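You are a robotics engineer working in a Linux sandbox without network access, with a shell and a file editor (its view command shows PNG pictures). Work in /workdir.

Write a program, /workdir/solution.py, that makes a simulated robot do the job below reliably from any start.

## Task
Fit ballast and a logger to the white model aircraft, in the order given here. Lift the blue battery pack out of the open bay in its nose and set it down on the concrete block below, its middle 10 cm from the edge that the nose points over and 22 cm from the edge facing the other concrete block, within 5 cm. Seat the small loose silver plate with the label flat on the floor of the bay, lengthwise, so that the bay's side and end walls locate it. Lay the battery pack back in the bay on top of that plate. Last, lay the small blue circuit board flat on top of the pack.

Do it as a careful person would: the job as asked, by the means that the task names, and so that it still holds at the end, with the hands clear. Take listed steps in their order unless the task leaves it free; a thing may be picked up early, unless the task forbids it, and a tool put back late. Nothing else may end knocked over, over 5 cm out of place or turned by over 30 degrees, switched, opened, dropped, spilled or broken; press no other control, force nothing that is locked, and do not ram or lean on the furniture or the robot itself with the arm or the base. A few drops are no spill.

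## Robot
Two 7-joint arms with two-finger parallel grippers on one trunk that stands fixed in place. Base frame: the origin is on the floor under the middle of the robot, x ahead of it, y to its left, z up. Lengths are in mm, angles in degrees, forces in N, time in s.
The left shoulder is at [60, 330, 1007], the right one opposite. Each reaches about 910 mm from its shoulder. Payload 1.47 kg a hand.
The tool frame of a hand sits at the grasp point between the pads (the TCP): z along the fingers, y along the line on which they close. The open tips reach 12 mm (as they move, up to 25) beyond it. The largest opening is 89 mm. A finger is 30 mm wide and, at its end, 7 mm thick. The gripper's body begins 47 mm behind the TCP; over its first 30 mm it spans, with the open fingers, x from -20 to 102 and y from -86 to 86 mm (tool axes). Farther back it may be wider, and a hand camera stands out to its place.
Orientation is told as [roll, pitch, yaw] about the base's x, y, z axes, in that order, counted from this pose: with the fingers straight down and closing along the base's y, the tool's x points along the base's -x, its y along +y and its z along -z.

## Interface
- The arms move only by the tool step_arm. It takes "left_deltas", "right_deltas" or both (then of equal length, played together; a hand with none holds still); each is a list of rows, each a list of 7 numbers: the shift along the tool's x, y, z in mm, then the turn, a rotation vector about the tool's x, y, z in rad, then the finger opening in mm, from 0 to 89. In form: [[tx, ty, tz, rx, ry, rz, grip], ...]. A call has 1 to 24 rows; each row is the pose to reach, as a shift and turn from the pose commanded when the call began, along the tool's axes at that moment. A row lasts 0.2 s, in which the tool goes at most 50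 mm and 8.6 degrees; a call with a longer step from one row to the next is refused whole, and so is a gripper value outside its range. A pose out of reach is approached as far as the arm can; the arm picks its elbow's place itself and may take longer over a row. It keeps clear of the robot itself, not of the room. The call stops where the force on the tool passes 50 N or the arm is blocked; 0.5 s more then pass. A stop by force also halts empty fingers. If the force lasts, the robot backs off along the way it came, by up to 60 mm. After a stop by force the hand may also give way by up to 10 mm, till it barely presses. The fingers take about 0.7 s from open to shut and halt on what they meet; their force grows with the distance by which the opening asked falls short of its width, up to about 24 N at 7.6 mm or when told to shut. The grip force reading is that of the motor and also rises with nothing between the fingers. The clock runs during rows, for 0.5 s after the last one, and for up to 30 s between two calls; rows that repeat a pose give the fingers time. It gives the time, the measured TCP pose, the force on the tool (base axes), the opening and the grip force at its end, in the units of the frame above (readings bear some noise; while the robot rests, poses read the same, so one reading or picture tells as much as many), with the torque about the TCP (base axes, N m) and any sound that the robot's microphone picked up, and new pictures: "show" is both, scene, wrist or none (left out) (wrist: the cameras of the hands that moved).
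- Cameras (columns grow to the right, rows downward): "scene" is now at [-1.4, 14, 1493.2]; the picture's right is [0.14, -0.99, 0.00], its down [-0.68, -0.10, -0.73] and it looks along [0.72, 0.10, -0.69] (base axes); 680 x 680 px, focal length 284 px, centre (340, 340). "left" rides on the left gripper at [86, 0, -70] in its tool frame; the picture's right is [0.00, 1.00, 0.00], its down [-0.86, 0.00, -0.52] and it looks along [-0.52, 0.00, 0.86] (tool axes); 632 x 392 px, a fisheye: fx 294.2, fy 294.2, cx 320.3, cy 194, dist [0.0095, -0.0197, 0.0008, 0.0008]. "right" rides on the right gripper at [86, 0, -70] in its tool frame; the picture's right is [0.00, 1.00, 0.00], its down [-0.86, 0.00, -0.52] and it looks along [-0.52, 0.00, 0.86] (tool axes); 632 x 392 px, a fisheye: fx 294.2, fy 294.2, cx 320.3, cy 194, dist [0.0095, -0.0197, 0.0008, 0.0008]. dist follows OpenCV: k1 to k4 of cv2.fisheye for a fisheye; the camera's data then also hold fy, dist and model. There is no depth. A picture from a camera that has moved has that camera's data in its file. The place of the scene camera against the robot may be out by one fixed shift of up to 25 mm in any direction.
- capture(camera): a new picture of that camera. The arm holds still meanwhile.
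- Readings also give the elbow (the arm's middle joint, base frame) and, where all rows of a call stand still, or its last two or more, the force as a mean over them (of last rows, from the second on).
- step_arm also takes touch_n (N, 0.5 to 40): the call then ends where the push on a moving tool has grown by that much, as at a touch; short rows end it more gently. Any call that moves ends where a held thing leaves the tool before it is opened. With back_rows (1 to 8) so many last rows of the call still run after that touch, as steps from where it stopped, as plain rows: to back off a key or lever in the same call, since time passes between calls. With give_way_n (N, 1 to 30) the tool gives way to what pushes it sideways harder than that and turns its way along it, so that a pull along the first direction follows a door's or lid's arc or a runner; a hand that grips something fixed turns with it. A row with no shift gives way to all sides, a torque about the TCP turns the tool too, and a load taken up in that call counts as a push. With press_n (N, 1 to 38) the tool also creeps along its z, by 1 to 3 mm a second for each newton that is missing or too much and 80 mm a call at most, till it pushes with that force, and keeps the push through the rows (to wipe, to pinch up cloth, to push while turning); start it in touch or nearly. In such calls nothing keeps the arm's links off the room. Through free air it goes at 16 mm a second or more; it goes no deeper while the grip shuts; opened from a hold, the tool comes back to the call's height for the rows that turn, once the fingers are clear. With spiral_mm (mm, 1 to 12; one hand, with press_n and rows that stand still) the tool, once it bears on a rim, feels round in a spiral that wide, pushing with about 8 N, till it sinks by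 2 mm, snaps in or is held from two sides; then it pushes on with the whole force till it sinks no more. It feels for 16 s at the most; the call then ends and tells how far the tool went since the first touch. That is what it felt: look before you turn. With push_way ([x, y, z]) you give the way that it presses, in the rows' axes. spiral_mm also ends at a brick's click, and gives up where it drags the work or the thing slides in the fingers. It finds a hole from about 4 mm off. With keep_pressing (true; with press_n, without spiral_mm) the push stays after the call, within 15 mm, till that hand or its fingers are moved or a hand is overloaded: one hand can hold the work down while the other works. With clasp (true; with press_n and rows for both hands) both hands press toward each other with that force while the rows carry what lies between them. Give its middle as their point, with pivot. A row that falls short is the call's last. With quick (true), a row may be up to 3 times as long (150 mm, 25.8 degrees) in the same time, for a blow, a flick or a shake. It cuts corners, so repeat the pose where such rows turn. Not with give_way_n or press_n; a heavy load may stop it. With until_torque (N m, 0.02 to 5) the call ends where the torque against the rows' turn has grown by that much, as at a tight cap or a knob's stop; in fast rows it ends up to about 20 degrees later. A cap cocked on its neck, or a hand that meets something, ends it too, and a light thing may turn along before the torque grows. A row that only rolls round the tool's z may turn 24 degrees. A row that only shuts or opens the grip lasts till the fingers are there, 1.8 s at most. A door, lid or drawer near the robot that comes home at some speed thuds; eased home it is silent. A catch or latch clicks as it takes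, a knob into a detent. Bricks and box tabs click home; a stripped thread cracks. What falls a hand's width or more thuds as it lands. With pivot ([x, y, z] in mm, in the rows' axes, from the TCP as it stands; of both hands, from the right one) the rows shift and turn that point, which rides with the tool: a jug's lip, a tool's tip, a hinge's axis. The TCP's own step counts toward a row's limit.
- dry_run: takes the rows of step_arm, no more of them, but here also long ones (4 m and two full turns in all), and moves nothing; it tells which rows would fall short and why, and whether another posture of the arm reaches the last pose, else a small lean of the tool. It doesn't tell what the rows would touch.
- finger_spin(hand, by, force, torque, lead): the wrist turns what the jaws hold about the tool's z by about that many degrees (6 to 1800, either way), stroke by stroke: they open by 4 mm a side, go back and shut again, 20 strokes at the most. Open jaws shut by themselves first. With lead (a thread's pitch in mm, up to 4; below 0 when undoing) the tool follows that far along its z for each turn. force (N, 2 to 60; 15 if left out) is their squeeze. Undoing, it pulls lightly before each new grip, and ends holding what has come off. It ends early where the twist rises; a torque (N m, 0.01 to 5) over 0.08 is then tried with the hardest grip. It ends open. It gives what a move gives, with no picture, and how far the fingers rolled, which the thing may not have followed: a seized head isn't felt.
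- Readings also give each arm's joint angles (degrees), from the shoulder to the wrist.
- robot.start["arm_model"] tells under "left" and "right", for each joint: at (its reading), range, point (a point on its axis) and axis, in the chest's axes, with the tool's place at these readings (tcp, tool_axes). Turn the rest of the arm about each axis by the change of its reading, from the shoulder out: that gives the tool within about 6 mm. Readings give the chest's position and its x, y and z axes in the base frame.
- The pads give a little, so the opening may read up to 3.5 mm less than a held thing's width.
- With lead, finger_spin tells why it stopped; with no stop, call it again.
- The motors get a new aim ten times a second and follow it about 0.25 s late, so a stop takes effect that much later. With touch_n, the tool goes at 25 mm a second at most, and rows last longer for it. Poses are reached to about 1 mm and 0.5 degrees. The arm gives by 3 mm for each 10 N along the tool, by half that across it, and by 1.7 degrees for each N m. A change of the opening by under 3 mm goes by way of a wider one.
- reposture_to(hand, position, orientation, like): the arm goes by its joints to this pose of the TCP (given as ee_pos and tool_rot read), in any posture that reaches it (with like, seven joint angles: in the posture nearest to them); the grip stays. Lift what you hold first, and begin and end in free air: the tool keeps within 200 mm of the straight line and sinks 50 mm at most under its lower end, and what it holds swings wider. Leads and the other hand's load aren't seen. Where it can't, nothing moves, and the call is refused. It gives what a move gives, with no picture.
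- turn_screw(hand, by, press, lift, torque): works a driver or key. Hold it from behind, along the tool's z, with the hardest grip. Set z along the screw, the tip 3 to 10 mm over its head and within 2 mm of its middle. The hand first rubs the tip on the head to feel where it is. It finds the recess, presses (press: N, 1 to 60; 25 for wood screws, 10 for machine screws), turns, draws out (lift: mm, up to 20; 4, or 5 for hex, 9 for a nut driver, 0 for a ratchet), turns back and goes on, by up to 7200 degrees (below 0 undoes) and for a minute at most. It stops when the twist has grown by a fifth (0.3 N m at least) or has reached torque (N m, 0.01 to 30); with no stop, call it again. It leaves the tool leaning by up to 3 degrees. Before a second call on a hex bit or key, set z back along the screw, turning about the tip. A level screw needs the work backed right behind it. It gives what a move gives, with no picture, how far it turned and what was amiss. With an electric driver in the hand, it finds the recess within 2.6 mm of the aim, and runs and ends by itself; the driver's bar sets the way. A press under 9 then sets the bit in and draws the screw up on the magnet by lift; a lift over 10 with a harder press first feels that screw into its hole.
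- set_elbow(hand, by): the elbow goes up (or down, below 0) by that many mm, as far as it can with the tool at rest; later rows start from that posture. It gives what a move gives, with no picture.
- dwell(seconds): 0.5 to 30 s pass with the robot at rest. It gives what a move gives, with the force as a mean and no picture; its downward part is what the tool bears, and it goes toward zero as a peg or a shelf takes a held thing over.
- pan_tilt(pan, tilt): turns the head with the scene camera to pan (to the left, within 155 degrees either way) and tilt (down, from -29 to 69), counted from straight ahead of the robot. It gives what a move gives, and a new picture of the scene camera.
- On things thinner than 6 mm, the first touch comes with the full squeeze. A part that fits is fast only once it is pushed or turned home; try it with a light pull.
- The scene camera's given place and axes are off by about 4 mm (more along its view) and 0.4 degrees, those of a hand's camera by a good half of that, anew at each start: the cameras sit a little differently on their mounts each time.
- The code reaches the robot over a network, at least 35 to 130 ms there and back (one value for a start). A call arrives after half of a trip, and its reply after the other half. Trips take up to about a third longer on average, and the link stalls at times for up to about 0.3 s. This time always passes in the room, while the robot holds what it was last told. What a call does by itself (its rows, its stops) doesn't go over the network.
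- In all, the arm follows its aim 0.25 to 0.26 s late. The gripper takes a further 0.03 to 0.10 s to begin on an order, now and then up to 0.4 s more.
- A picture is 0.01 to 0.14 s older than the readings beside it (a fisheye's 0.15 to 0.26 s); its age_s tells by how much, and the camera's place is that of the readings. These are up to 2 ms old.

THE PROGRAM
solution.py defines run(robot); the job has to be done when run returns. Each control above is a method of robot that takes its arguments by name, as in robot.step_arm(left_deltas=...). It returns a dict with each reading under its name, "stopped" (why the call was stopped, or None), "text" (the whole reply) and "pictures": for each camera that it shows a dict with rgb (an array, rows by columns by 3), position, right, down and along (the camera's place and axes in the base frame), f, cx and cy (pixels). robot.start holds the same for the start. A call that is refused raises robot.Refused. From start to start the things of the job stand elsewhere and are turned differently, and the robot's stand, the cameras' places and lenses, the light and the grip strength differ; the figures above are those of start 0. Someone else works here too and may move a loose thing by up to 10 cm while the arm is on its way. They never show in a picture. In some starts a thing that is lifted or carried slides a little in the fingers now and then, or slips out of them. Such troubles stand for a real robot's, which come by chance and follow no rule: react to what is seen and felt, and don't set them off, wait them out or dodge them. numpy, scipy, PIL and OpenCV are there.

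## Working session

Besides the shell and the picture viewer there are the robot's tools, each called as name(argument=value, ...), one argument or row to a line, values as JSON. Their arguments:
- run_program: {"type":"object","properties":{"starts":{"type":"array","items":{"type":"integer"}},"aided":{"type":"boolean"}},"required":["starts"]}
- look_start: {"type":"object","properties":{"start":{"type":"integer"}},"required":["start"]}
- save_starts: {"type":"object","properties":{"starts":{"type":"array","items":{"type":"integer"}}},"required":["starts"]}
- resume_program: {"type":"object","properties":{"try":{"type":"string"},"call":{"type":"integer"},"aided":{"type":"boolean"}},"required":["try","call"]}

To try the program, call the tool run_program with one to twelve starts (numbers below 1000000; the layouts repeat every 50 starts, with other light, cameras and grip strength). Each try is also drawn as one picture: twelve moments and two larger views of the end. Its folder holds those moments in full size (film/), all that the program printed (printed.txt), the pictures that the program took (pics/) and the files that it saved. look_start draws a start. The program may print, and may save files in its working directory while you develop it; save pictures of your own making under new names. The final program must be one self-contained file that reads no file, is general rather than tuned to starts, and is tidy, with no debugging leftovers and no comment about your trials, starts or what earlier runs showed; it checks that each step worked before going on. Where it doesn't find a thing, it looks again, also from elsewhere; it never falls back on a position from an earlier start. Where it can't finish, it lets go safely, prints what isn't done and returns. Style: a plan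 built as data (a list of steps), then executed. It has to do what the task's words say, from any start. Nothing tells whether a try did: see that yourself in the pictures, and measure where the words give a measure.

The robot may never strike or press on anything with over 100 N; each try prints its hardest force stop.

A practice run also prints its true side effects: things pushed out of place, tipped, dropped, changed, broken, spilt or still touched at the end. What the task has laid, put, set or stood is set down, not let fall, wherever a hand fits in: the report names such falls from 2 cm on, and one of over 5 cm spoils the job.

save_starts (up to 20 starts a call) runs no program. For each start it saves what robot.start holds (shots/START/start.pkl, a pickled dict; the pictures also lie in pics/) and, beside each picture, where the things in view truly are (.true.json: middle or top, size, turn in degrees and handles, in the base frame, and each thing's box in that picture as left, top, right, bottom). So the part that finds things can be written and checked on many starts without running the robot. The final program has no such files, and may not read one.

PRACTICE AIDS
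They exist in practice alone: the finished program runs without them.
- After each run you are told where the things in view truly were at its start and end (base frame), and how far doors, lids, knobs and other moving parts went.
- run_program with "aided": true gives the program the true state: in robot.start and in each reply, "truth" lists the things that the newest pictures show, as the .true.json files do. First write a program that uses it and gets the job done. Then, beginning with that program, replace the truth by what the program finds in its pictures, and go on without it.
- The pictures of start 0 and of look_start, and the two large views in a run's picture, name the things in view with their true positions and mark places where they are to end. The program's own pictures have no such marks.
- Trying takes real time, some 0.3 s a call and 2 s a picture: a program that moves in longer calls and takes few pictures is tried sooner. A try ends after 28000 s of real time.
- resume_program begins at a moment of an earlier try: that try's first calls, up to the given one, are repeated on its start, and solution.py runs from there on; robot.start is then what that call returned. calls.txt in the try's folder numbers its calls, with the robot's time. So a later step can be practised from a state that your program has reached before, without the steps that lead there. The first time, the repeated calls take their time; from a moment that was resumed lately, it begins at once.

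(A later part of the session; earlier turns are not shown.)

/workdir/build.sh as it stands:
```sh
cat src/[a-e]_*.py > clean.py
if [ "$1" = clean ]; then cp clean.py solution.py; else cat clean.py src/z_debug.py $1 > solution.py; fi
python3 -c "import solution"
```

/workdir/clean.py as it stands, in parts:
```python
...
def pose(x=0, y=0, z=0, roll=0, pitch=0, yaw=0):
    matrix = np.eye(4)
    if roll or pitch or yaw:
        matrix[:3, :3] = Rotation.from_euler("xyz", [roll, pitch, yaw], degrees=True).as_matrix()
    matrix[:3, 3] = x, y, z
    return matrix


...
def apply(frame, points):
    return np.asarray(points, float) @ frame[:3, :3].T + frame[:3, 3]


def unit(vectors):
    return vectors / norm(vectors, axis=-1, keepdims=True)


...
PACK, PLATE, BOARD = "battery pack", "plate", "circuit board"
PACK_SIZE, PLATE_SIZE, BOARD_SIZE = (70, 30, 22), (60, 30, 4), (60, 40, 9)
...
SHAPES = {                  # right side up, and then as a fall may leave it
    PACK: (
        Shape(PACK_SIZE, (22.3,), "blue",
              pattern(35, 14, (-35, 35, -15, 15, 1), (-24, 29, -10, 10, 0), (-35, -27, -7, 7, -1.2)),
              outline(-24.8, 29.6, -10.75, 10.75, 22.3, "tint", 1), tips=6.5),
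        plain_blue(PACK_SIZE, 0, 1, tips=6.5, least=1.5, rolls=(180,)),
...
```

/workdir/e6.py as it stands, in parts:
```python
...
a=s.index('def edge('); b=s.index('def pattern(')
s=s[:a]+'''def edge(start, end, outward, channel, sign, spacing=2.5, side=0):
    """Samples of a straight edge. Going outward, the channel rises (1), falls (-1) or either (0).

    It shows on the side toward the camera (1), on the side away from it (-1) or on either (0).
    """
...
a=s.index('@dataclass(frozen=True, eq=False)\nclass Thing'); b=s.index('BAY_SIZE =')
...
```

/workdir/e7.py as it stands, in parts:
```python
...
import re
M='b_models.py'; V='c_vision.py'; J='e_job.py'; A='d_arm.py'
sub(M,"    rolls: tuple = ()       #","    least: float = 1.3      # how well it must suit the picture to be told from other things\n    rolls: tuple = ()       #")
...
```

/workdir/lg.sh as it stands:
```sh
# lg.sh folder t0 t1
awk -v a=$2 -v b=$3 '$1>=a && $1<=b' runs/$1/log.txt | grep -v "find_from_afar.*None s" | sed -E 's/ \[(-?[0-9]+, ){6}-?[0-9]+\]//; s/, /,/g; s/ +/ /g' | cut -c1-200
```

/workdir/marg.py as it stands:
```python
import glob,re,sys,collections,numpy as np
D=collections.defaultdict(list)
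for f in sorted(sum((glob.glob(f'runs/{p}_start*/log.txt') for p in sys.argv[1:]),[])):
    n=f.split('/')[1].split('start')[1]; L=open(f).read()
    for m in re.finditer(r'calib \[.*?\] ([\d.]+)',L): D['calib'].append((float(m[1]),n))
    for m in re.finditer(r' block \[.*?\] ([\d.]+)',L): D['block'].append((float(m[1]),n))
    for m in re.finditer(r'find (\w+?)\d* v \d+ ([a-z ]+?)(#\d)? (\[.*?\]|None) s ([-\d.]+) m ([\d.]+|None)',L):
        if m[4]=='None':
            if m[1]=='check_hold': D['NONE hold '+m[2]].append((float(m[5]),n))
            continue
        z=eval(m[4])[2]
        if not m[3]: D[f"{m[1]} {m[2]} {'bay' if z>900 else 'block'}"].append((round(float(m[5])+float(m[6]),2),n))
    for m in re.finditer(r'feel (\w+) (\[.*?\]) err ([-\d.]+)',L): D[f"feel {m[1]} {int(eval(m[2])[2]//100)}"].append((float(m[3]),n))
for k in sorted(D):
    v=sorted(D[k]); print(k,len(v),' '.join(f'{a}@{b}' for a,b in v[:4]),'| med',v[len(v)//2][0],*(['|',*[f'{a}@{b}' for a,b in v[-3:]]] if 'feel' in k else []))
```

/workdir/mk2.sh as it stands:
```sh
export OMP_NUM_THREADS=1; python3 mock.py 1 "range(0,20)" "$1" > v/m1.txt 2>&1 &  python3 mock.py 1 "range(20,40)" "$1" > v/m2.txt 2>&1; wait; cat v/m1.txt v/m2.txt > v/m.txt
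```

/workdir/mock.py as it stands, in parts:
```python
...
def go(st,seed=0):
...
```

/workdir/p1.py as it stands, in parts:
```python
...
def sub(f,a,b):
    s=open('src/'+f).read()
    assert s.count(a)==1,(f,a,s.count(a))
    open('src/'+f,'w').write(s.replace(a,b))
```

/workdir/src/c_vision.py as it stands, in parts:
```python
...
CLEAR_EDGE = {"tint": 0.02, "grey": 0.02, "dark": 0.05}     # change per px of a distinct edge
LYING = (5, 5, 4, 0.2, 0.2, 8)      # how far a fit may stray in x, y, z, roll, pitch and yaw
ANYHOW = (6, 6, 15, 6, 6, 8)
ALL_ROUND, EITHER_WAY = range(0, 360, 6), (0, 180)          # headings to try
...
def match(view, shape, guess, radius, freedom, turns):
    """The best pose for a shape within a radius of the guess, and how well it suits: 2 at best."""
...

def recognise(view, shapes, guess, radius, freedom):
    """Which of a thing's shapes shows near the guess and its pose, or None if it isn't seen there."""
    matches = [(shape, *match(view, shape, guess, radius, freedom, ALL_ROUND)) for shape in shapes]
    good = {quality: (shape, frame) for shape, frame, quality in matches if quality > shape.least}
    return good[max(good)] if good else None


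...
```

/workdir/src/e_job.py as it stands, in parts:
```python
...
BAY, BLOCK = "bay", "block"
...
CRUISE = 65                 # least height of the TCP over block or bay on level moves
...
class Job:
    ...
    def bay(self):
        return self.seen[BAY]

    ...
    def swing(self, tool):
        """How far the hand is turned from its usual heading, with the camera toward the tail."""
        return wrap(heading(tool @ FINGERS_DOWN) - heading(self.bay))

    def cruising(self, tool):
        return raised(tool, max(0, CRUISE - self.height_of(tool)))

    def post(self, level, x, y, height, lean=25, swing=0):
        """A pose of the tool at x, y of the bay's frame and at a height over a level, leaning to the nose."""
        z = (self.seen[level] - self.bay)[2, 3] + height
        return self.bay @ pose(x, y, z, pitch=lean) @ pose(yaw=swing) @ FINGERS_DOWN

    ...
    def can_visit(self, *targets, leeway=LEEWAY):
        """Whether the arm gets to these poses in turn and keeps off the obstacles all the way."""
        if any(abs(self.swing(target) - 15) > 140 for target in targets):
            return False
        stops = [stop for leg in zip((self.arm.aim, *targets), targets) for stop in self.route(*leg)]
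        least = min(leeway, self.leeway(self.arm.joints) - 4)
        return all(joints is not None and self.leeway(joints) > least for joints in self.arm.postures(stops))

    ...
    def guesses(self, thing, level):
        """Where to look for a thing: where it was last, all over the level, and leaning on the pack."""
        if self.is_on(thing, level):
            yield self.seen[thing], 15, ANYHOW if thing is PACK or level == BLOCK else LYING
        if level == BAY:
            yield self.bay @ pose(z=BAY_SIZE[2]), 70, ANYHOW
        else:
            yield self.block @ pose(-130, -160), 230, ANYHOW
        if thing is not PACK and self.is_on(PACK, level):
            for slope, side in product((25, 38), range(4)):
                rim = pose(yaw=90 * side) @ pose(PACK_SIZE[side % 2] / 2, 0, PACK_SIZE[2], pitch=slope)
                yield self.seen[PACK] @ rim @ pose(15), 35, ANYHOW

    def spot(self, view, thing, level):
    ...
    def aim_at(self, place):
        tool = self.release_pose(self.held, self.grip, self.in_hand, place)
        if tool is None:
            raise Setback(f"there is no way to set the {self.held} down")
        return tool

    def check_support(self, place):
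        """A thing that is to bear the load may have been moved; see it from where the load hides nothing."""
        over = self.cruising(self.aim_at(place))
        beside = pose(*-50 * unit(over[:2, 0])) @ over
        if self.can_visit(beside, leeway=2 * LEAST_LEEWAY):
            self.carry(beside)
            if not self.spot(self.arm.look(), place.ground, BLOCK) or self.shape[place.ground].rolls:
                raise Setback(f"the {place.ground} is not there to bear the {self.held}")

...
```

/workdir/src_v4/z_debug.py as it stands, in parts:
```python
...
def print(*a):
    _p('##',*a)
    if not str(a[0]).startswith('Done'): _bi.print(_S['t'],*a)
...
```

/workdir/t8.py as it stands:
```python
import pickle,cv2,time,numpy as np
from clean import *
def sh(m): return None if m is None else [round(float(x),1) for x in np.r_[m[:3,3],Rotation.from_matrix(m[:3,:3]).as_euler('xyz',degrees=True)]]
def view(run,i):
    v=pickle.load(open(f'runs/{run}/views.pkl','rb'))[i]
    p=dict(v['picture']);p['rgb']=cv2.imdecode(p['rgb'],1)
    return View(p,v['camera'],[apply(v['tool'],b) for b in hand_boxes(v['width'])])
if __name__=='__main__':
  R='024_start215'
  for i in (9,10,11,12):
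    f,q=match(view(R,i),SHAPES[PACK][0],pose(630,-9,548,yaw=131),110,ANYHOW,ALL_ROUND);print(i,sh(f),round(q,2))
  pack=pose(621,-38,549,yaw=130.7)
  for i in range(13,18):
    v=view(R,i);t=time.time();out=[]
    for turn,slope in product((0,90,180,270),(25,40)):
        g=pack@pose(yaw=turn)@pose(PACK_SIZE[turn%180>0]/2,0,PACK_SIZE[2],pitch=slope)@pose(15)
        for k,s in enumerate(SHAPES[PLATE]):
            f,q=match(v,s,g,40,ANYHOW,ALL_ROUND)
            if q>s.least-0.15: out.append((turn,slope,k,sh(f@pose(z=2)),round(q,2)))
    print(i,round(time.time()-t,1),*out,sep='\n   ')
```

```bash
cd /workdir && cat > t10.py <<'EOF'
import glob,re,pickle,sys,collections
from t8 import *
D=collections.defaultdict(list)
for f in sorted(glob.glob(f'runs/{sys.argv[1]}*/log.txt')):
    run=f.split('/')[1]; L=open(f).read()
    ms=list(re.finditer(r'find locate\d+ v (\d+) battery pack (\[.*?\])',L))
    blk=[m for m in ms if eval(m[2])[2]<900][-1:]; bay=[m for m in ms if eval(m[2])[2]>900][-1:]
    for m in blk+bay:
        p=eval(m[2]); v=view(run,int(m[1])); pack=pose(p[0],p[1],550 if p[2]<900 else 998,yaw=p[5])
        for thing in (PLATE,BOARD)[p[2]>900:]:
          for k,s in enumerate(SHAPES[thing]):
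            best=[]
            for slope, side in product((25, 38), range(4)):
                rim = pose(yaw=90 * side) @ pose(PACK_SIZE[side % 2] / 2, 0, PACK_SIZE[2], pitch=slope)
                fr,q=match(v,s,pack@rim@pose(15),35,ANYHOW,ALL_ROUND); best.append((round(float(q),2),run[9:],int(m[1]),sh(fr)[:3]))
            D[thing,k,p[2]>900].append(max(best))
for k in D: print(k,sorted(D[k])[::-1][:4])
EOF
export OMP_NUM_THREADS=1; python3 t10.py 024 > v/o1.txt & python3 t10.py 023 > v/o2.txt; wait; cat v/o1.txt v/o2.txt
```

```text
('plate', 0, False) [(1.33, '215', 17, [631.2, -6.8, 573.1]), (0.43, '207', 18, [586.5, 31.7, 580.2]), (0.43, '153', 32, [583.4, 33.4, 580.5]), (0.4, '181', 24, [619.2, 62.3, 580.3])]
('plate', 1, False) [(1.5, '215', 17, [624.7, -12.3, 571.8]), (1.41, '209', 21, [655.7, -20.9, 570.3]), (1.37, '200', 22, [566.3, -23.7, 559.8]), (1.32, '204', 17, [588.8, 35.0, 578.6])]
('circuit board', 0, False) [(1.83, '211', 21, [488.1, -21.1, 552.7]), (1.32, '202', 17, [587.5, 100.9, 561.3]), (1.3, '213', 17, [663.6, 100.4, 560.1]), (1.3, '204', 17, [622.7, 65.2, 561.5])]
('circuit board', 1, False) [(1.53, '211', 21, [488.3, -24.0, 556.1]), (0.53, '215', 17, [596.8, -89.1, 553.7]), (0.52, '213', 17, [652.1, 97.2, 578.3]), (0.52, '207', 18, [577.4, 26.3, 577.7])]
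('circuit board', 0, True) [(0.5, '207', 21, [595.2, 75.4, 1028.0]), (0.49, '215', 5, [632.6, 38.1, 1027.9]), (0.48, '216', 28, [560.8, 110.1, 1028.0]), (0.48, '181', 27, [629.6, 109.9, 1028.0])]
('circuit board', 1, True) [(0.39, '200', 26, [647.2, 22.6, 1001.2]), (0.38, '204', 20, [681.8, 57.5, 1001.7]), (0.38, '153', 35, [647.9, 25.2, 989.6]), (0.37, '215', 5, [684.1, -12.2, 1001.2])]
('plate', 0, False) [(0.49, '164', 34, [513.3, -40.6, 571.6]), (0.44, '162', 17, [698.1, 68.5, 580.2]), (0.42, '181', 23, [621.4, 68.0, 580.2]), (0.42, '168', 19, [662.6, 103.7, 580.2])]
('plate', 1, False) [(1.3, '181', 23, [645.5, 30.9, 571.9]), (1.28, '170', 17, [683.1, 1.1, 567.6]), (1.27, '168', 19, [690.3, 69.4, 561.2]), (1.26, '151', 19, [688.1, 69.3, 563.5])]
('circuit board', 0, False) [(1.83, '160', 28, [629.4, -87.4, 544.9]), (1.34, '173', 18, [593.0, 30.8, 559.7]), (1.31, '188', 17, [587.7, 99.6, 561.5]), (1.3, '153', 23, [586.5, 31.3, 560.7])]
('circuit board', 1, False) [(1.68, '160', 28, [629.9, -86.3, 541.2]), (0.52, '168', 19, [653.5, 98.3, 577.7]), (0.52, '162', 17, [688.4, 62.5, 577.0]), (0.51, '181', 23, [612.2, 62.7, 577.7])]
('circuit board', 0, True) [(0.48, '188', 20, [594.7, 146.9, 1028.0]), (0.48, '181', 26, [629.7, 110.2, 1028.0]), (0.48, '164', 37, [666.1, 75.0, 1028.0]), (0.48, '162', 20, [701.7, 110.1, 1028.0])]
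('circuit board', 1, True) [(0.38, '173', 21, [646.4, 21.9, 1001.4]), (0.38, '168', 22, [717.4, 93.4, 1001.8]), (0.38, '153', 26, [646.0, 23.2, 1002.0]), (0.37, '170', 20, [716.9, 22.8, 1001.4])]
```

save_starts(
  starts=[215],
)

```text
shots/215: start.pkl, pics/000_scene.true.json, pics/000_right.true.json, pics/000_left.true.json
```

```bash
cd /workdir && python3 marg.py 017 020 021 022 023 024 | grep -i "board\|locate plate\|hover plate\|pack" | cut -c1-150; grep -n "" runs/024_start215/calls.txt | sed -n 46,53p | cut -c1-120
```

```text
NONE hold battery pack 1 0.35@83 | med 0.35
NONE hold circuit board 2 0.49@76 0.51@112 | med 0.51
check_hold battery pack bay 69 1.57@38 1.61@124 1.64@109 1.64@68 | med 1.84
check_hold battery pack block 72 1.67@100 1.67@109 1.68@68 1.69@101 | med 1.84
check_hold circuit board bay 67 1.36@65 1.41@127 1.45@75 1.49@62 | med 1.7
find_from_afar battery pack bay 73 1.63@112 1.66@168 1.68@139 1.68@213 | med 1.78
find_from_afar circuit board block 144 1.68@122 1.72@181 1.72@207 1.73@71 | med 1.81
hover battery pack bay 76 1.74@112 1.79@112 1.83@55 1.84@100 | med 1.86
hover battery pack block 85 1.71@112 1.79@39 1.8@107 1.8@124 | med 1.84
hover circuit board block 76 1.37@130 1.71@65 1.75@124 1.75@170 | med 1.86
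hover plate bay 1 1.5@58 | med 1.5
hover plate block 188 1.58@124 1.58@200 1.62@168 1.62@68 | med 1.9
locate battery pack bay 289 1.65@112 1.69@112 1.69@112 1.78@151 | med 1.89
locate battery pack block 362 1.34@115 1.35@107 1.35@181 1.35@181 | med 1.82
locate circuit board bay 68 1.4@64 1.44@69 1.46@106 1.46@75 | med 1.6
locate circuit board block 453 1.44@55 1.77@160 1.78@78 1.79@100 | med 1.87
locate plate bay 139 1.51@38 1.57@122 1.59@200 1.59@79 | med 1.81
locate plate block 231 1.65@153 1.72@202 1.73@38 1.73@63 | med 1.85
roll_upright battery pack bay 3 1.46@164 1.87@83 1.89@78 | med 1.87
roll_upright circuit board bay 1 1.5@76 | med 1.5
46:46 88.8 s step_arm
47:47 90.1 s step_arm
48:48 91.1 s step_arm
49:49 93.5 s step_arm
50:50 94.4 s step_arm
51:51 104.2 s step_arm
52:52 105.2 s step_arm
53:53 111.7 s step_arm
```

```bash
cd /workdir && cat > e1.py <<'EOF'
from p1 import sub
sub('c_vision.py','''def recognise(view, shapes, guess, radius, freedom):''','''def recognise(view, shapes, guess, radius, freedom, least=0):''')
sub('c_vision.py','''in matches if quality > shape.least}''','''in matches if quality > max(shape.least, least)}''')
sub('e_job.py','''@ rim @ pose(15), 35, ANYHOW
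''','''@ rim @ pose(15), 35, ANYHOW, CLEAR_MATCH
''')
sub('c_vision.py','''LYING = (5''','''CLEAR_MATCH = 1.55                  # how well a shape must suit the picture to be believed in an odd pose
LYING = (5''')
EOF
python3 e1.py && python3 rs.py 024_start215 5 5
```

```text
(no output)
```

resume_program(
  try="024_start215",
  call=49,
  aided=true,
)

```text
start 215: the program ran to its end; ended at 181 s after 42 calls; force stops 0; side effects: none; picture: runs/026_start215/film.png
truly, at the start (base frame, mm): battery pack middle [628.0, 39.0, 1005.0], turned -124.0 degrees; concrete block top top [573.0, -49.0, 550.0], turned -135.0 degrees; shim middle [590.0, 63.0, 552.0], turned 51.0 degrees; aircraft battery bay top [628.0, 39.0, 994.0], turned -124.0 degrees; circuit board middle [594.0, -100.0, 554.0], turned -143.0 degrees; aircraft propeller middle [509.0, 127.0, 976.0], turned to -0.0 degrees (shut 0.0, open 360.0)
truly, at the end (base frame, mm): battery pack middle [620.0, -40.0, 561.0], turned -140.0 degrees; concrete block top top [573.0, -49.0, 550.0], turned -135.0 degrees; shim middle [628.0, 39.0, 996.0], turned 146.0 degrees; aircraft battery bay top [628.0, 39.0, 995.0], turned -124.0 degrees; circuit board middle [594.0, -100.0, 554.0], turned -143.0 degrees; aircraft propeller middle [509.0, 127.0, 976.0], turned to -0.0 degrees (shut 0.0, open 360.0); model aircraft middle [887.0, -140.0, 984.0], slid to 0.0 (shut -6.0, open 6.0); right wing middle [599.0, -431.0, 979.0], turned to 0.0 degrees (shut -5.0, open 5.0)
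truly, parts that move: aircraft propeller turns from 0 (shut) to 360 (open) degrees: -0 at the start, -0 to -0 on the way, -0 at the end; right wing turns from -5 (shut) to 5 (open) degrees: 0 at the start, 0 to 0 on the way, 0 at the end; model aircraft slides from -6 (shut) to 6 (open) mm: -0 at the start, -0.2 to -0 on the way, 0 at the end; blue cooling blower speed dial turns from 0 (shut) to 100 (open) degrees: 0 at the start, 0 to 0 on the way, 0 at the end
```

```bash
cd /workdir && ls -d runs/02[56]*; sh lg.sh 026_start215 0 200 | grep -v " \. " | sed 's/true.*ERR/ERR/' | head -40; sh lg.sh 026_start215 110 135 | grep " \. "; sh build.sh; timeout 500 sh mk2.sh "[1,2,3]"; grep -c "^ok" v/m.txt; grep -v "^ok" v/m.txt | cut -c1-300 | head; grep -c Setback v/m.txt
```

```text
runs/026_start215
 96.5 find locate15 v 0 battery pack None s 0.48 m None true [620.0,-40.0,561.0] -140.0 0 [0.48,0.3,0.33]
 96.5 find locate230 v 0 battery pack [621.2,-38.6,556.2,3.6,-0.8,130.8] s 0.73 m 0.9 ERR [ 1.2 1.4 -4.8]
 96.5 find locate15 v 0 circuit board None s 0.48 m None true [594.0,-100.0,554.0] -143.0 0 [0.48,0.38]
 96.5 find locate230 v 0 circuit board [596.1,-100.4,550.5,-1.1,1.3,-143.4] s 0.89 m 1.0 ERR [ 2.1 -0.4 -3.5]
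 96.5 find locate15 v 0 plate None s 0.35 m None true [635.0,-4.0,565.0] 40.0 26 [0.35,1.2]
 96.5 find locate230 v 0 plate None s 0.6 m 0.41 true [635.0,-4.0,565.0] 40.0 26 [1.01,1.76]
 96.5 find locate35 v 0 plate None s 0.45 m None true [635.0,-4.0,565.0] 40.0 26 [0.45,1.14]
 96.5 find locate35 v 0 plate None s 0.4 m None true [635.0,-4.0,565.0] 40.0 26 [0.4,1.25]
 96.5 find locate35 v 0 plate None s 0.36 m None true [635.0,-4.0,565.0] 40.0 26 [0.36,1.28]
 96.5 find locate35 v 0 plate [635.3,-5.1,564.8,-1.2,24.9,39.6] s 0.88 m 0.91 ERR [ 0.3 -1.1 -0.2]
 96.5 Grip(turn=0,lean=0,shift=7,width=30,gap=7,tips=-8.0,over=2) ['ACROSS_PACK']
 115.5 find hover15 v 1 plate [634.5,-4.7,563.6,-0.6,25.3,39.8] s 0.89 m 0.79 ERR [-0.5 -0.7 -1.4]
 120.3 feel pick_up [639.2,-0.7,577.4,-180.0,0.0,-140.2] err None xy [1.3,1.8]
 126.3 find check_hold v 2 plate None s 0.45 m None true [621.0,-38.0,601.0] 41.0 25 [0.38,0.45,0.45]
 129.6 feel set_down [626.6,-33.7,595.7,-180.0,0.0,-139.2] err 1.2 xy [-0.5,-0.8]
 138.4 find locate15 v 3 battery pack [621.8,-39.0,555.6,3.2,-0.5,130.6] s 0.7 m 0.68 ERR [ 1.8 1. -5.4]
 138.4 find locate15 v 3 circuit board [596.1,-100.2,550.3,-0.4,1.4,-143.4] s 0.89 m 1.0 ERR [ 2.1 -0.2 -3.7]
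 138.4 find locate15 v 3 plate [622.3,-38.7,574.2,-0.1,0.3,41.2] s 0.95 m 0.88 ERR [ 1.3 -0.7 0.2]
 138.4 Grip(turn=90,lean=0,shift=0,width=60,gap=7,tips=-8.0,over=2) ['BAY_FLOOR']
 143.1 find hover15 v 4 plate [621.6,-38.3,572.5,0.8,0.0,41.2] s 0.95 m 0.97 ERR [ 0.6 -0.3 -1.5]
 147.8 feel pick_up [621.6,-38.3,580.3,180.0,0.0,-48.8] err None xy [-2.0,0.5]
 159.4 find check_hold v 5 plate [628.1,36.3,1045.0,-0.6,10.6,145.6] s 0.89 m 0.92 ERR [-0.9 -1.7 -2. ]
 163.6 feel set_down [628.8,38.8,1019.6,170.6,0.5,55.7] err 3.0 xy [0.8,0.6]
 170.4 find locate15 v 6 plate [632.1,38.7,994.6,0.0,0.1,146.3] s 0.94 m 0.77 ERR [ 0.1 -0.3 -1.4]
 176.2 feel press_home [626.7,39.7,1023.6,180.0,-12.0,-34.3] err 1.8 xy [-0.3,1.2]
 180.8 find locate15 v 7 plate [628.8,39.1,994.4,0.0,0.0,146.1] s 0.96 m 0.92 ERR [ 0.8 0.1 -1.6]
 180.8 ## Done seat the plate on the floor of the bay
 114.6 . 4 l [638.8,-1.0,613.6] [-0.2,0.0,39.8] w 44.0 0.2 F [0.7,0.1,0.3] 
 115.5 . 5 l [638.7,-1.2,613.7] [-0.2,0.0,39.8] w 44.0 0.0 F [0.0,-0.6,-0.3] PIC 
 117.1 . 6 l [638.8,-1.7,595.5] [-0.2,0.0,39.8] w 44.0 0.0 F [-0.3,-0.3,0.0] 
 120.3 . 7 l [640.5,1.1,576.9] [-0.2,0.0,39.8] w 44.0 0.0 F [0.8,0.4,0.1] T 
 121.4 . 8 l [639.8,-1.3,578.5] [0.3,0.1,39.7] w 44.0 0.0 F [0.9,0.1,0.5] 
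 122.7 . 9 l [640.1,-0.2,577.9] [0.3,0.1,39.7] w 29.9 22.4 F [-0.1,-1.0,-0.2] 
 124.0 . 10 l [640.6,-0.9,613.9] [0.3,0.1,39.7] w 29.9 22.8 F [0.0,0.0,0.3] 
 125.4 . 11 l [626.4,-33.3,613.8] [-0.1,-0.3,40.8] w 29.9 23.4 F [0.5,0.7,-0.7] 
 126.3 . 12 l [626.5,-33.1,613.7] [-0.1,-0.3,40.8] w 29.9 22.9 F [0.1,0.2,-0.7] PIC 
 127.4 . 13 l [625.9,-34.4,605.2] [-0.1,0.3,40.7] w 29.9 23.2 F [-0.1,-0.3,-1.4] 
 129.6 . 14 l [626.1,-34.5,596.9] [-0.1,0.3,40.8] w 29.9 23.0 F [0.4,0.2,0.6] T stopped in row 8 (left hand): touch
 131.1 . 15 l [626.2,-34.5,596.9] [0.0,0.3,40.8] w 34.0 0.1 F [0.2,-0.5,-0.5] 
 132.1 . 16 l [625.6,-33.4,614.0] [-0.1,0.3,40.8] w 34.0 0.0 F [0.1,1.2,-0.5] 
119
FAIL 12 2 [699, 109] j4 35 cl 8 cpu 2.4 ba(0,10,0,3)>PARKIN pl(270,0,0,7)>ACROSS pl(270,0,0,7)>BAY_FL ba(0,10,0,7)>ON_PLA shove[-240. -105.] ci(0,10,-7,7)>ON_PAC [Setback: there is no way to grip the circuit board] [Not done: lay the circuit board on the pack; get t]
1
```

```bash
cd /workdir && cat > t11.py <<'EOF'
import mock,sys
from mock import *
N=collections.Counter()
_cs=C.Job.check_support
def cs(s,place):
    over=s.cruising(s.aim_at(place)); r=[]
    for d in (-50*unit(over[:2,0]),55*s.bay[:2,0]):
        r.append(bool(s.can_visit(pose(*d)@over,leeway=8)))
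    N[(s.grip.across,int(round(s.swing(over)/30)*30),*r)]+=1
    return _cs(s,place)
C.Job.check_support=cs
mock.print=lambda *a:None
for st in range(40): go(st,0)
for k in sorted(N): print(k,N[k])
EOF
OMP_NUM_THREADS=1 python3 t11.py
```

```text
Traceback (most recent call last):
  File "/workdir/t11.py", line 13, in <module>
    for st in range(40): go(st,0)
                         ~~^^^^^^
  File "/workdir/mock.py", line 119, in go
    print('FAIL' if any('Not done' in l for l in LOG) else 'ok  ',st,seed,[int(x) for x in b[:2]],f'j4 {W.j4:.0f} cl {W.cl:.0f} cpu {W.cpu:.1f}',('\n' if VERB>1 else ' ').join(LOG if VERB>1 else list(dict.fromkeys(LOG))),flush=True)
    ~~~~~^^^^^^^^^^^^^^^^^^^^^^^^^^^^^^^^^^^^^^^^^^^^^^^^^^^^^^^^^^^^^^^^^^^^^^^^^^^^^^^^^^^^^^^^^^^^^^^^^^^^^^^^^^^^^^^^^^^^^^^^^^^^^^^^^^^^^^^^^^^^^^^^^^^^^^^^^^^^^^^^^^^^^^^^^^^^^^^^^^^^^^^^^^^^^^^^^^^^^^^^^^^^^^^^^^^^^^^^^^^^^^^
TypeError: <lambda>() got an unexpected keyword argument 'flush'
```

```bash
cd /workdir && sed -i 's/lambda \*a:None/lambda *a,**k:None/' t11.py && OMP_NUM_THREADS=1 python3 t11.py
```

```text
(False, -30, False, True) 2
(False, -30, True, True) 21
(True, -120, False, False) 8
(True, -120, False, True) 8
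(True, 60, True, True) 1
```

```bash
cd /workdir && cat > e1.py <<'EOF'
from p1 import sub
sub('e_job.py','''        over = self.cruising(self.aim_at(place))
        beside = pose(*-50 * unit(over[:2, 0])) @ over
''','''        x, y, _ = apply(inv(self.bay), self.seen[place.ground][:3, 3])
        beside = self.post(BLOCK, x + 45, y, CRUISE, lean=10, swing=self.swing(self.aim_at(place)) / 3)
''')
EOF
python3 e1.py; sh build.sh; cat > t11.py <<'EOF'
import mock,sys
from mock import *
N=collections.Counter()
_cs=C.Job.check_support
def cs(s,place):
    x, y, _ = apply(inv(s.bay), s.seen[place.ground][:3, 3]); sw=s.swing(s.aim_at(place))
    r=[bool(s.can_visit(s.post(BLOCK,x+45,y,CRUISE,lean=10,swing=sw/3),*t,leeway=8)) for t in ((),(s.aim_at(place),))]
    N[(s.grip.across,int(round(sw/30)*30),*r)]+=1
    return _cs(s,place)
C.Job.check_support=cs
mock.print=lambda *a,**k:'Setback' in a[-1] and print(*a)
for st in range(40): go(st,0)
for k in sorted(N): print(k,N[k])
EOF
OMP_NUM_THREADS=1 python3 t11.py;  timeout 500 sh mk2.sh "[1,2,3]"; grep -c "^ok" v/m.txt; grep Setback v/m.txt | cut -c1-300 | head
```

```text
(False, -30, True, True) 23
(True, -120, True, True) 16
(True, 60, True, True) 1
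119
FAIL 12 2 [699, 109] j4 36 cl 9 cpu 2.5 ba(0,10,0,3)>PARKIN pl(270,0,0,7)>ACROSS pl(270,0,0,7)>BAY_FL ba(0,10,0,7)>ON_PLA shove[-240. -105.] ci(0,10,-7,7)>ON_PAC [Setback: there is no way to grip the circuit board] [Not done: lay the circuit board on the pack; get t]
```

```bash
cd /workdir && sh build.sh && grep -n -A9 "def check_support" solution.py
```

```text
1067:    def check_support(self, place):
1068-        """A thing that is to bear the load may have been moved; see it from where the load hides nothing."""
1069-        x, y, _ = apply(inv(self.bay), self.seen[place.ground][:3, 3])
1070-        beside = self.post(BLOCK, x + 45, y, CRUISE, lean=10, swing=self.swing(self.aim_at(place)) / 3)
1071-        if self.can_visit(beside, leeway=2 * LEAST_LEEWAY):
1072-            self.carry(beside)
1073-            if not self.spot(self.arm.look(), place.ground, BLOCK) or self.shape[place.ground].rolls:
1074-                raise Setback(f"the {place.ground} is not there to bear the {self.held}")
1075-
1076-    def set_down(self):
```

run_program(
  starts=[215,217,219,221,222,224,226,227,229,232,234,235],
)

```text
start 215: the program ran to its end; ended at 209 s after 111 calls; force stops 0; side effects: none; picture: runs/027_start215/film.png
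truly, at the start (base frame, mm): battery pack middle [628.0, 39.0, 1005.0], turned -124.0 degrees; concrete block top top [573.0, -49.0, 550.0], turned -135.0 degrees; shim middle [590.0, 63.0, 552.0], turned 51.0 degrees; aircraft battery bay top [628.0, 39.0, 994.0], turned -124.0 degrees; circuit board middle [594.0, -100.0, 554.0], turned -143.0 degrees; aircraft propeller middle [509.0, 127.0, 976.0], turned to -0.0 degrees (shut 0.0, open 360.0)
truly, at the end (base frame, mm): battery pack middle [628.0, 40.0, 1009.0], turned -125.0 degrees; concrete block top top [573.0, -49.0, 550.0], turned -135.0 degrees; aircraft battery bay top [628.0, 39.0, 994.0], turned -124.0 degrees; circuit board middle [627.0, 42.0, 1025.0], turned -35.0 degrees; aircraft propeller middle [509.0, 127.0, 976.0], turned to -0.0 degrees (shut 0.0, open 360.0); right wing middle [599.0, -431.0, 979.0], turned to 0.0 degrees (shut -5.0, open 5.0)
truly, parts that move: aircraft propeller turns from 0 (shut) to 360 (open) degrees: -0 at the start, -0 to -0 on the way, -0 at the end; right wing turns from -5 (shut) to 5 (open) degrees: 0 at the start, 0 to 0 on the way, 0 at the end; model aircraft slides from -6 (shut) to 6 (open) mm: -0 at the start, -0.2 to -0 on the way, -0.1 at the end; blue cooling blower speed dial turns from 0 (shut) to 100 (open) degrees: 0 at the start, 0 to 0 on the way, 0 at the end

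start 217: the program ran to its end; ended at 215 s after 112 calls; force stops 0; side effects: none; picture: runs/027_start217/film.png
truly, at the start (base frame, mm): battery pack middle [628.0, 109.0, 1005.0], turned -124.0 degrees; concrete block top top [573.0, 21.0, 550.0], turned -135.0 degrees; shim middle [457.0, -13.0, 552.0], turned 175.0 degrees; aircraft battery bay top [628.0, 109.0, 994.0], turned -124.0 degrees; circuit board middle [515.0, 55.0, 554.0], turned -43.0 degrees; aircraft propeller middle [509.0, 198.0, 976.0], turned to -0.0 degrees (shut 0.0, open 360.0)
truly, at the end (base frame, mm): battery pack middle [628.0, 111.0, 1009.0], turned -124.0 degrees; concrete block top top [573.0, 21.0, 550.0], turned -135.0 degrees; aircraft battery bay top [628.0, 109.0, 994.0], turned -124.0 degrees; circuit board middle [625.0, 110.0, 1025.0], turned -34.0 degrees; aircraft propeller middle [509.0, 198.0, 976.0], turned to -0.0 degrees (shut 0.0, open 360.0); right wing middle [599.0, -360.0, 979.0], turned to 0.0 degrees (shut -5.0, open 5.0); right aileron middle [490.0, -657.0, 966.0], turned to -0.1 degrees (shut -20.0, open 20.0)
truly, parts that move: aircraft propeller turns from 0 (shut) to 360 (open) degrees: -0 at the start, -0 to -0 on the way, -0 at the end; right wing turns from -5 (shut) to 5 (open) degrees: 0 at the start, 0 to 0 on the way, 0 at the end; right aileron turns from -20 (shut) to 20 (open) degrees: -0 at the start, -0.1 to -0 on the way, -0.1 at the end; model aircraft slides from -6 (shut) to 6 (open) mm: -0 at the start, -0.2 to -0 on the way, -0.1 at the end; blue cooling blower speed dial turns from 0 (shut) to 100 (open) degrees: 0 at the start, 0 to 0 on the way, 0 at the end

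start 219: the program ran to its end; ended at 218 s after 114 calls; force stops 0; side effects: none; picture: runs/027_start219/film.png
truly, at the start (base frame, mm): battery pack middle [593.0, 145.0, 1005.0], turned -124.0 degrees; concrete block top top [537.0, 57.0, 550.0], turned -135.0 degrees; shim middle [445.0, 27.0, 552.0], turned 167.0 degrees; aircraft battery bay top [593.0, 145.0, 994.0], turned -124.0 degrees; circuit board middle [548.0, -18.0, 554.0], turned 11.0 degrees; aircraft propeller middle [474.0, 233.0, 976.0], turned to -0.0 degrees (shut 0.0, open 360.0); right wing middle [563.0, -325.0, 979.0], turned to 0.0 degrees (shut -5.0, open 5.0)
truly, at the end (base frame, mm): battery pack middle [593.0, 145.0, 1009.0], turned -124.0 degrees; concrete block top top [537.0, 57.0, 550.0], turned -135.0 degrees; aircraft battery bay top [593.0, 145.0, 994.0], turned -124.0 degrees; circuit board middle [592.0, 146.0, 1025.0], turned -34.0 degrees; aircraft propeller middle [474.0, 233.0, 976.0], turned to -0.0 degrees (shut 0.0, open 360.0); right aileron middle [454.0, -622.0, 966.0], turned to -0.1 degrees (shut -20.0, open 20.0); right wing middle [563.0, -325.0, 979.0], turned to 0.0 degrees (shut -5.0, open 5.0)
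truly, parts that move: aircraft propeller turns from 0 (shut) to 360 (open) degrees: -0 at the start, -0 to -0 on the way, -0 at the end; right wing turns from -5 (shut) to 5 (open) degrees: 0 at the start, 0 to 0 on the way, 0 at the end; right aileron turns from -20 (shut) to 20 (open) degrees: -0 at the start, -0.1 to -0 on the way, -0.1 at the end; model aircraft slides from -6 (shut) to 6 (open) mm: -0 at the start, -0.2 to -0 on the way, -0.1 at the end; blue cooling blower speed dial turns from 0 (shut) to 100 (open) degrees: 0 at the start, 0 to 0 on the way, 0 at the end

start 221: the program ran to its end; ended at 209 s after 112 calls; force stops 0; side effects: none; picture: runs/027_start221/film.png
truly, at the start (base frame, mm): battery pack middle [628.0, 109.0, 1005.0], turned -124.0 degrees; concrete block top top [573.0, 21.0, 550.0], turned -135.0 degrees; shim middle [541.0, -97.0, 552.0], turned 153.0 degrees; aircraft battery bay top [628.0, 109.0, 994.0], turned -124.0 degrees; circuit board middle [502.0, -17.0, 554.0], turned -48.0 degrees; aircraft propeller middle [509.0, 198.0, 976.0], turned to -0.0 degrees (shut 0.0, open 360.0)
truly, at the end (base frame, mm): battery pack middle [628.0, 110.0, 1009.0], turned -124.0 degrees; concrete block top top [573.0, 21.0, 550.0], turned -135.0 degrees; aircraft battery bay top [628.0, 109.0, 994.0], turned -124.0 degrees; circuit board middle [628.0, 110.0, 1025.0], turned -34.0 degrees; aircraft propeller middle [509.0, 198.0, 976.0], turned to -0.0 degrees (shut 0.0, open 360.0); right wing middle [599.0, -360.0, 979.0], turned to 0.0 degrees (shut -5.0, open 5.0); right aileron middle [490.0, -657.0, 966.0], turned to -0.1 degrees (shut -20.0, open 20.0)
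truly, parts that move: aircraft propeller turns from 0 (shut) to 360 (open) degrees: -0 at the start, -0 to -0 on the way, -0 at the end; right wing turns from -5 (shut) to 5 (open) degrees: 0 at the start, 0 to 0 on the way, 0 at the end; right aileron turns from -20 (shut) to 20 (open) degrees: -0 at the start, -0.1 to -0 on the way, -0.1 at the end; model aircraft slides from -6 (shut) to 6 (open) mm: -0 at the start, -0.2 to -0 on the way, -0.1 at the end; blue cooling blower speed dial turns from 0 (shut) to 100 (open) degrees: 0 at the start, 0 to 0 on the way, 0 at the end

start 222: the program ran to its end; ended at 294 s after 143 calls; force stops 0; side effects: none; picture: runs/027_start222/film.png
truly, at the start (base frame, mm): battery pack middle [628.0, 109.0, 1005.0], turned -124.0 degrees; concrete block top top [573.0, 21.0, 550.0], turned -135.0 degrees; shim middle [508.0, -41.0, 552.0], turned 137.0 degrees; aircraft battery bay top [628.0, 109.0, 994.0], turned -124.0 degrees; circuit board middle [532.0, -8.0, 554.0], turned -55.0 degrees; aircraft propeller middle [509.0, 198.0, 976.0], turned to -0.0 degrees (shut 0.0, open 360.0); right wing middle [599.0, -360.0, 979.0], turned to 0.0 degrees (shut -5.0, open 5.0)
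truly, at the end (base frame, mm): battery pack middle [627.0, 109.0, 1009.0], turned -124.0 degrees; concrete block top top [573.0, 21.0, 550.0], turned -135.0 degrees; aircraft battery bay top [628.0, 109.0, 994.0], turned -124.0 degrees; circuit board middle [566.0, -48.0, 580.0], turned -32.0 degrees; aircraft propeller middle [509.0, 198.0, 976.0], turned to -0.0 degrees (shut 0.0, open 360.0); right wing middle [599.0, -360.0, 979.0], turned to 0.0 degrees (shut -5.0, open 5.0); right aileron middle [490.0, -657.0, 966.0], turned to -0.1 degrees (shut -20.0, open 20.0)
truly, parts that move: aircraft propeller turns from 0 (shut) to 360 (open) degrees: -0 at the start, -0 to -0 on the way, -0 at the end; right wing turns from -5 (shut) to 5 (open) degrees: 0 at the start, 0 to 0 on the way, 0 at the end; right aileron turns from -20 (shut) to 20 (open) degrees: -0 at the start, -0.1 to -0 on the way, -0.1 at the end; model aircraft slides from -6 (shut) to 6 (open) mm: -0 at the start, -0.2 to -0 on the way, -0.1 at the end; blue cooling blower speed dial turns from 0 (shut) to 100 (open) degrees: 0 at the start, 0 to 0 on the way, 0 at the end
49.0 Setback: the load slipped out of the fingers
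83.3 Setback: the load slipped out of the fingers
252.2 Setback: the load slipped out of the fingers
290.3 Cannot go on: the circuit board is nowhere in sight
294.3 Not done: lay the circuit board on the pack; get the hand clear

start 224: the program ran to its end; ended at 228 s after 122 calls; force stops 0; side effects: none; picture: runs/027_start224/film.png
truly, at the start (base frame, mm): battery pack middle [557.0, 109.0, 1005.0], turned -124.0 degrees; concrete block top top [502.0, 21.0, 550.0], turned -135.0 degrees; shim middle [439.0, -11.0, 552.0], turned -61.0 degrees; aircraft battery bay top [557.0, 109.0, 994.0], turned -124.0 degrees; circuit board middle [492.0, -85.0, 554.0], turned 102.0 degrees; aircraft propeller middle [438.0, 198.0, 976.0], turned to -0.0 degrees (shut 0.0, open 360.0)
truly, at the end (base frame, mm): battery pack middle [557.0, 110.0, 1009.0], turned -124.0 degrees; concrete block top top [502.0, 21.0, 550.0], turned -135.0 degrees; aircraft battery bay top [557.0, 109.0, 994.0], turned -124.0 degrees; circuit board middle [555.0, 111.0, 1025.0], turned 145.0 degrees; aircraft propeller middle [438.0, 198.0, 976.0], turned to -0.0 degrees (shut 0.0, open 360.0); right wing middle [528.0, -360.0, 979.0], turned to 0.0 degrees (shut -5.0, open 5.0); right aileron middle [419.0, -657.0, 966.0], turned to -0.1 degrees (shut -20.0, open 20.0)
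truly, parts that move: aircraft propeller turns from 0 (shut) to 360 (open) degrees: -0 at the start, -0 to -0 on the way, -0 at the end; right wing turns from -5 (shut) to 5 (open) degrees: 0 at the start, 0 to 0 on the way, 0 at the end; right aileron turns from -20 (shut) to 20 (open) degrees: -0 at the start, -0.1 to -0 on the way, -0.1 at the end; model aircraft slides from -6 (shut) to 6 (open) mm: -0 at the start, -0.2 to -0 on the way, -0.1 at the end; blue cooling blower speed dial turns from 0 (shut) to 100 (open) degrees: 0 at the start, 0 to 0 on the way, 0 at the end
79.0 Setback: the load slipped out of the fingers

start 226: the program ran to its end; ended at 228 s after 123 calls; force stops 0; side effects: none; picture: runs/027_start226/film.png
truly, at the start (base frame, mm): battery pack middle [593.0, 74.0, 1005.0], turned -124.0 degrees; concrete block top top [537.0, -14.0, 550.0], turned -135.0 degrees; shim middle [462.0, -21.0, 552.0], turned -66.0 degrees; aircraft battery bay top [593.0, 74.0, 994.0], turned -124.0 degrees; circuit board middle [542.0, -107.0, 554.0], turned 162.0 degrees; aircraft propeller middle [474.0, 163.0, 976.0], turned to -0.0 degrees (shut 0.0, open 360.0); right wing middle [563.0, -396.0, 979.0], turned to 0.0 degrees (shut -5.0, open 5.0)
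truly, at the end (base frame, mm): battery pack middle [592.0, 74.0, 1009.0], turned -124.0 degrees; concrete block top top [537.0, -14.0, 550.0], turned -135.0 degrees; aircraft battery bay top [593.0, 74.0, 994.0], turned -124.0 degrees; circuit board middle [590.0, 73.0, 1025.0], turned 146.0 degrees; aircraft propeller middle [474.0, 163.0, 976.0], turned to -0.0 degrees (shut 0.0, open 360.0); right wing middle [563.0, -396.0, 979.0], turned to 0.0 degrees (shut -5.0, open 5.0)
truly, parts that move: aircraft propeller turns from 0 (shut) to 360 (open) degrees: -0 at the start, -0 to -0 on the way, -0 at the end; right wing turns from -5 (shut) to 5 (open) degrees: 0 at the start, 0 to 0 on the way, 0 at the end; model aircraft slides from -6 (shut) to 6 (open) mm: -0 at the start, -0.2 to -0 on the way, -0.1 at the end; blue cooling blower speed dial turns from 0 (shut) to 100 (open) degrees: 0 at the start, 0 to 0 on the way, 0 at the end
109.6 Setback: the load slipped out of the fingers

start 227: the program ran to its end; ended at 291 s after 152 calls; force stops 0; side effects: none; picture: runs/027_start227/film.png
truly, at the start (base frame, mm): battery pack middle [593.0, 145.0, 1005.0], turned -124.0 degrees; concrete block top top [537.0, 57.0, 550.0], turned -135.0 degrees; shim middle [465.0, 56.0, 552.0], turned 112.0 degrees; aircraft battery bay top [593.0, 145.0, 994.0], turned -124.0 degrees; circuit board middle [566.0, 11.0, 554.0], turned 127.0 degrees; aircraft propeller middle [474.0, 234.0, 976.0], turned to -0.0 degrees (shut 0.0, open 360.0)
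truly, at the end (base frame, mm): battery pack middle [593.0, 145.0, 1009.0], turned -124.0 degrees; concrete block top top [537.0, 57.0, 550.0], turned -135.0 degrees; aircraft battery bay top [593.0, 145.0, 994.0], turned -124.0 degrees; circuit board middle [590.0, 147.0, 1025.0], turned 147.0 degrees; aircraft propeller middle [474.0, 234.0, 976.0], turned to -0.0 degrees (shut 0.0, open 360.0); right aileron middle [455.0, -622.0, 966.0], turned to -0.1 degrees (shut -20.0, open 20.0); right wing middle [563.0, -325.0, 979.0], turned to 0.0 degrees (shut -5.0, open 5.0)
truly, parts that move: aircraft propeller turns from 0 (shut) to 360 (open) degrees: -0 at the start, -0 to -0 on the way, -0 at the end; right aileron turns from -20 (shut) to 20 (open) degrees: -0 at the start, -0.1 to -0 on the way, -0.1 at the end; right wing turns from -5 (shut) to 5 (open) degrees: 0 at the start, 0 to 0 on the way, 0 at the end; model aircraft slides from -6 (shut) to 6 (open) mm: -0 at the start, -0.2 to -0 on the way, -0.1 at the end; blue cooling blower speed dial turns from 0 (shut) to 100 (open) degrees: 0 at the start, 0 to 0 on the way, 0 at the end
78.9 Setback: the load slipped out of the fingers
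182.9 Setback: the load slipped out of the fingers
191.5 Setback: the battery pack is no longer where it was
255.4 Setback: the load slipped out of the fingers

start 229: the program ran to its end; ended at 346 s after 178 calls; force stops 0; side effects: none; picture: runs/027_start229/film.png
truly, at the start (base frame, mm): battery pack middle [628.0, 109.0, 1005.0], turned -124.0 degrees; concrete block top top [573.0, 21.0, 550.0], turned -135.0 degrees; shim middle [474.0, 21.0, 552.0], turned 29.0 degrees; aircraft battery bay top [628.0, 109.0, 994.0], turned -124.0 degrees; circuit board middle [556.0, -58.0, 554.0], turned -114.0 degrees; aircraft propeller middle [509.0, 198.0, 976.0], turned to -0.0 degrees (shut 0.0, open 360.0); right wing middle [599.0, -360.0, 979.0], turned to 0.0 degrees (shut -5.0, open 5.0)
truly, at the end (base frame, mm): battery pack middle [627.0, 110.0, 1009.0], turned -125.0 degrees; concrete block top top [573.0, 21.0, 550.0], turned -135.0 degrees; aircraft battery bay top [628.0, 109.0, 994.0], turned -124.0 degrees; circuit board middle [626.0, 110.0, 1025.0], turned 145.0 degrees; aircraft propeller middle [509.0, 198.0, 976.0], turned to -0.0 degrees (shut 0.0, open 360.0); right wing middle [599.0, -360.0, 979.0], turned to 0.0 degrees (shut -5.0, open 5.0); right aileron middle [490.0, -657.0, 966.0], turned to -0.1 degrees (shut -20.0, open 20.0)
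truly, parts that move: aircraft propeller turns from 0 (shut) to 360 (open) degrees: -0 at the start, -0 to -0 on the way, -0 at the end; right wing turns from -5 (shut) to 5 (open) degrees: 0 at the start, 0 to 0 on the way, 0 at the end; right aileron turns from -20 (shut) to 20 (open) degrees: -0 at the start, -0.1 to -0 on the way, -0.1 at the end; model aircraft slides from -6 (shut) to 6 (open) mm: -0 at the start, -0.2 to -0 on the way, -0.1 at the end; blue cooling blower speed dial turns from 0 (shut) to 100 (open) degrees: 0 at the start, 0 to 0 on the way, 0 at the end
78.6 Setback: the load slipped out of the fingers
101.8 Setback: the load slipped out of the fingers
149.8 Setback: the load slipped out of the fingers
207.5 Setback: the load slipped out of the fingers
224.7 Setback: the load slipped out of the fingers

start 232: the program ran to its end; ended at 278 s after 139 calls; force stops 0; side effects: none; picture: runs/027_start232/film.png
truly, at the start (base frame, mm): battery pack middle [628.0, 180.0, 1005.0], turned -124.0 degrees; concrete block top top [573.0, 92.0, 550.0], turned -135.0 degrees; shim middle [534.0, 4.0, 552.0], turned 170.0 degrees; aircraft battery bay top [628.0, 180.0, 994.0], turned -124.0 degrees; circuit board middle [518.0, 101.0, 554.0], turned 133.0 degrees; aircraft propeller middle [509.0, 269.0, 976.0], turned to -0.0 degrees (shut 0.0, open 360.0); right wing middle [599.0, -289.0, 979.0], turned to 0.0 degrees (shut -5.0, open 5.0)
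truly, at the end (base frame, mm): battery pack middle [627.0, 182.0, 1009.0], turned 56.0 degrees; concrete block top top [573.0, 92.0, 550.0], turned -135.0 degrees; aircraft battery bay top [628.0, 180.0, 994.0], turned -124.0 degrees; circuit board middle [626.0, 185.0, 1025.0], turned 147.0 degrees; aircraft propeller middle [509.0, 269.0, 976.0], turned to -0.0 degrees (shut 0.0, open 360.0); right aileron middle [490.0, -586.0, 966.0], turned to -0.1 degrees (shut -20.0, open 20.0); right wing middle [599.0, -289.0, 979.0], turned to 0.0 degrees (shut -5.0, open 5.0)
truly, parts that move: aircraft propeller turns from 0 (shut) to 360 (open) degrees: -0 at the start, -0 to -0 on the way, -0 at the end; right wing turns from -5 (shut) to 5 (open) degrees: 0 at the start, 0 to 0 on the way, 0 at the end; right aileron turns from -20 (shut) to 20 (open) degrees: -0 at the start, -0.1 to -0 on the way, -0.1 at the end; model aircraft slides from -6 (shut) to 6 (open) mm: -0 at the start, -0.2 to -0 on the way, -0.1 at the end; blue cooling blower speed dial turns from 0 (shut) to 100 (open) degrees: 0 at the start, 0 to 0 on the way, 0 at the end
167.7 Setback: the load slipped out of the fingers

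start 234: the program ran to its end; ended at 209 s after 111 calls; force stops 0; side effects: none; picture: runs/027_start234/film.png
truly, at the start (base frame, mm): battery pack middle [628.0, 109.0, 1005.0], turned -124.0 degrees; concrete block top top [573.0, 21.0, 550.0], turned -135.0 degrees; shim middle [468.0, 6.0, 552.0], turned 63.0 degrees; aircraft battery bay top [628.0, 109.0, 994.0], turned -124.0 degrees; circuit board middle [558.0, -64.0, 554.0], turned -93.0 degrees; aircraft propeller middle [509.0, 198.0, 976.0], turned to -0.0 degrees (shut 0.0, open 360.0); right wing middle [599.0, -360.0, 979.0], turned to 0.0 degrees (shut -5.0, open 5.0)
truly, at the end (base frame, mm): battery pack middle [627.0, 111.0, 1009.0], turned -124.0 degrees; concrete block top top [573.0, 21.0, 550.0], turned -135.0 degrees; aircraft battery bay top [628.0, 109.0, 994.0], turned -124.0 degrees; circuit board middle [628.0, 113.0, 1025.0], turned -34.0 degrees; aircraft propeller middle [509.0, 198.0, 976.0], turned to -0.0 degrees (shut 0.0, open 360.0); right wing middle [599.0, -360.0, 979.0], turned to 0.0 degrees (shut -5.0, open 5.0); right aileron middle [490.0, -657.0, 966.0], turned to -0.1 degrees (shut -20.0, open 20.0)
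truly, parts that move: aircraft propeller turns from 0 (shut) to 360 (open) degrees: -0 at the start, -0 to -0 on the way, -0 at the end; right wing turns from -5 (shut) to 5 (open) degrees: 0 at the start, 0 to 0 on the way, 0 at the end; right aileron turns from -20 (shut) to 20 (open) degrees: -0 at the start, -0.1 to -0 on the way, -0.1 at the end; model aircraft slides from -6 (shut) to 6 (open) mm: -0 at the start, -0.2 to -0 on the way, -0.1 at the end; blue cooling blower speed dial turns from 0 (shut) to 100 (open) degrees: 0 at the start, 0 to 0 on the way, 0 at the end

start 235: the program ran to its end; ended at 205 s after 111 calls; force stops 0; side effects: none; picture: runs/027_start235/film.png
truly, at the start (base frame, mm): battery pack middle [628.0, 109.0, 1005.0], turned -124.0 degrees; concrete block top top [573.0, 21.0, 550.0], turned -135.0 degrees; shim middle [474.0, -13.0, 552.0], turned -171.0 degrees; aircraft battery bay top [628.0, 109.0, 994.0], turned -124.0 degrees; circuit board middle [600.0, -51.0, 554.0], turned -37.0 degrees; aircraft propeller middle [509.0, 198.0, 976.0], turned to -0.0 degrees (shut 0.0, open 360.0); right wing middle [599.0, -360.0, 979.0], turned to 0.0 degrees (shut -5.0, open 5.0)
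truly, at the end (base frame, mm): battery pack middle [628.0, 110.0, 1009.0], turned -124.0 degrees; concrete block top top [573.0, 21.0, 550.0], turned -135.0 degrees; aircraft battery bay top [628.0, 109.0, 994.0], turned -124.0 degrees; circuit board middle [626.0, 110.0, 1025.0], turned -34.0 degrees; aircraft propeller middle [509.0, 198.0, 976.0], turned to -0.0 degrees (shut 0.0, open 360.0); right wing middle [599.0, -360.0, 979.0], turned to 0.0 degrees (shut -5.0, open 5.0); right aileron middle [490.0, -657.0, 966.0], turned to -0.1 degrees (shut -20.0, open 20.0)
truly, parts that move: aircraft propeller turns from 0 (shut) to 360 (open) degrees: -0 at the start, -0 to -0 on the way, -0 at the end; right wing turns from -5 (shut) to 5 (open) degrees: 0 at the start, 0 to 0 on the way, 0 at the end; right aileron turns from -20 (shut) to 20 (open) degrees: -0 at the start, -0.1 to -0 on the way, -0.1 at the end; model aircraft slides from -6 (shut) to 6 (open) mm: -0 at the start, -0.2 to -0 on the way, -0.1 at the end; blue cooling blower speed dial turns from 0 (shut) to 100 (open) degrees: 0 at the start, 0 to 0 on the way, 0 at the end
```

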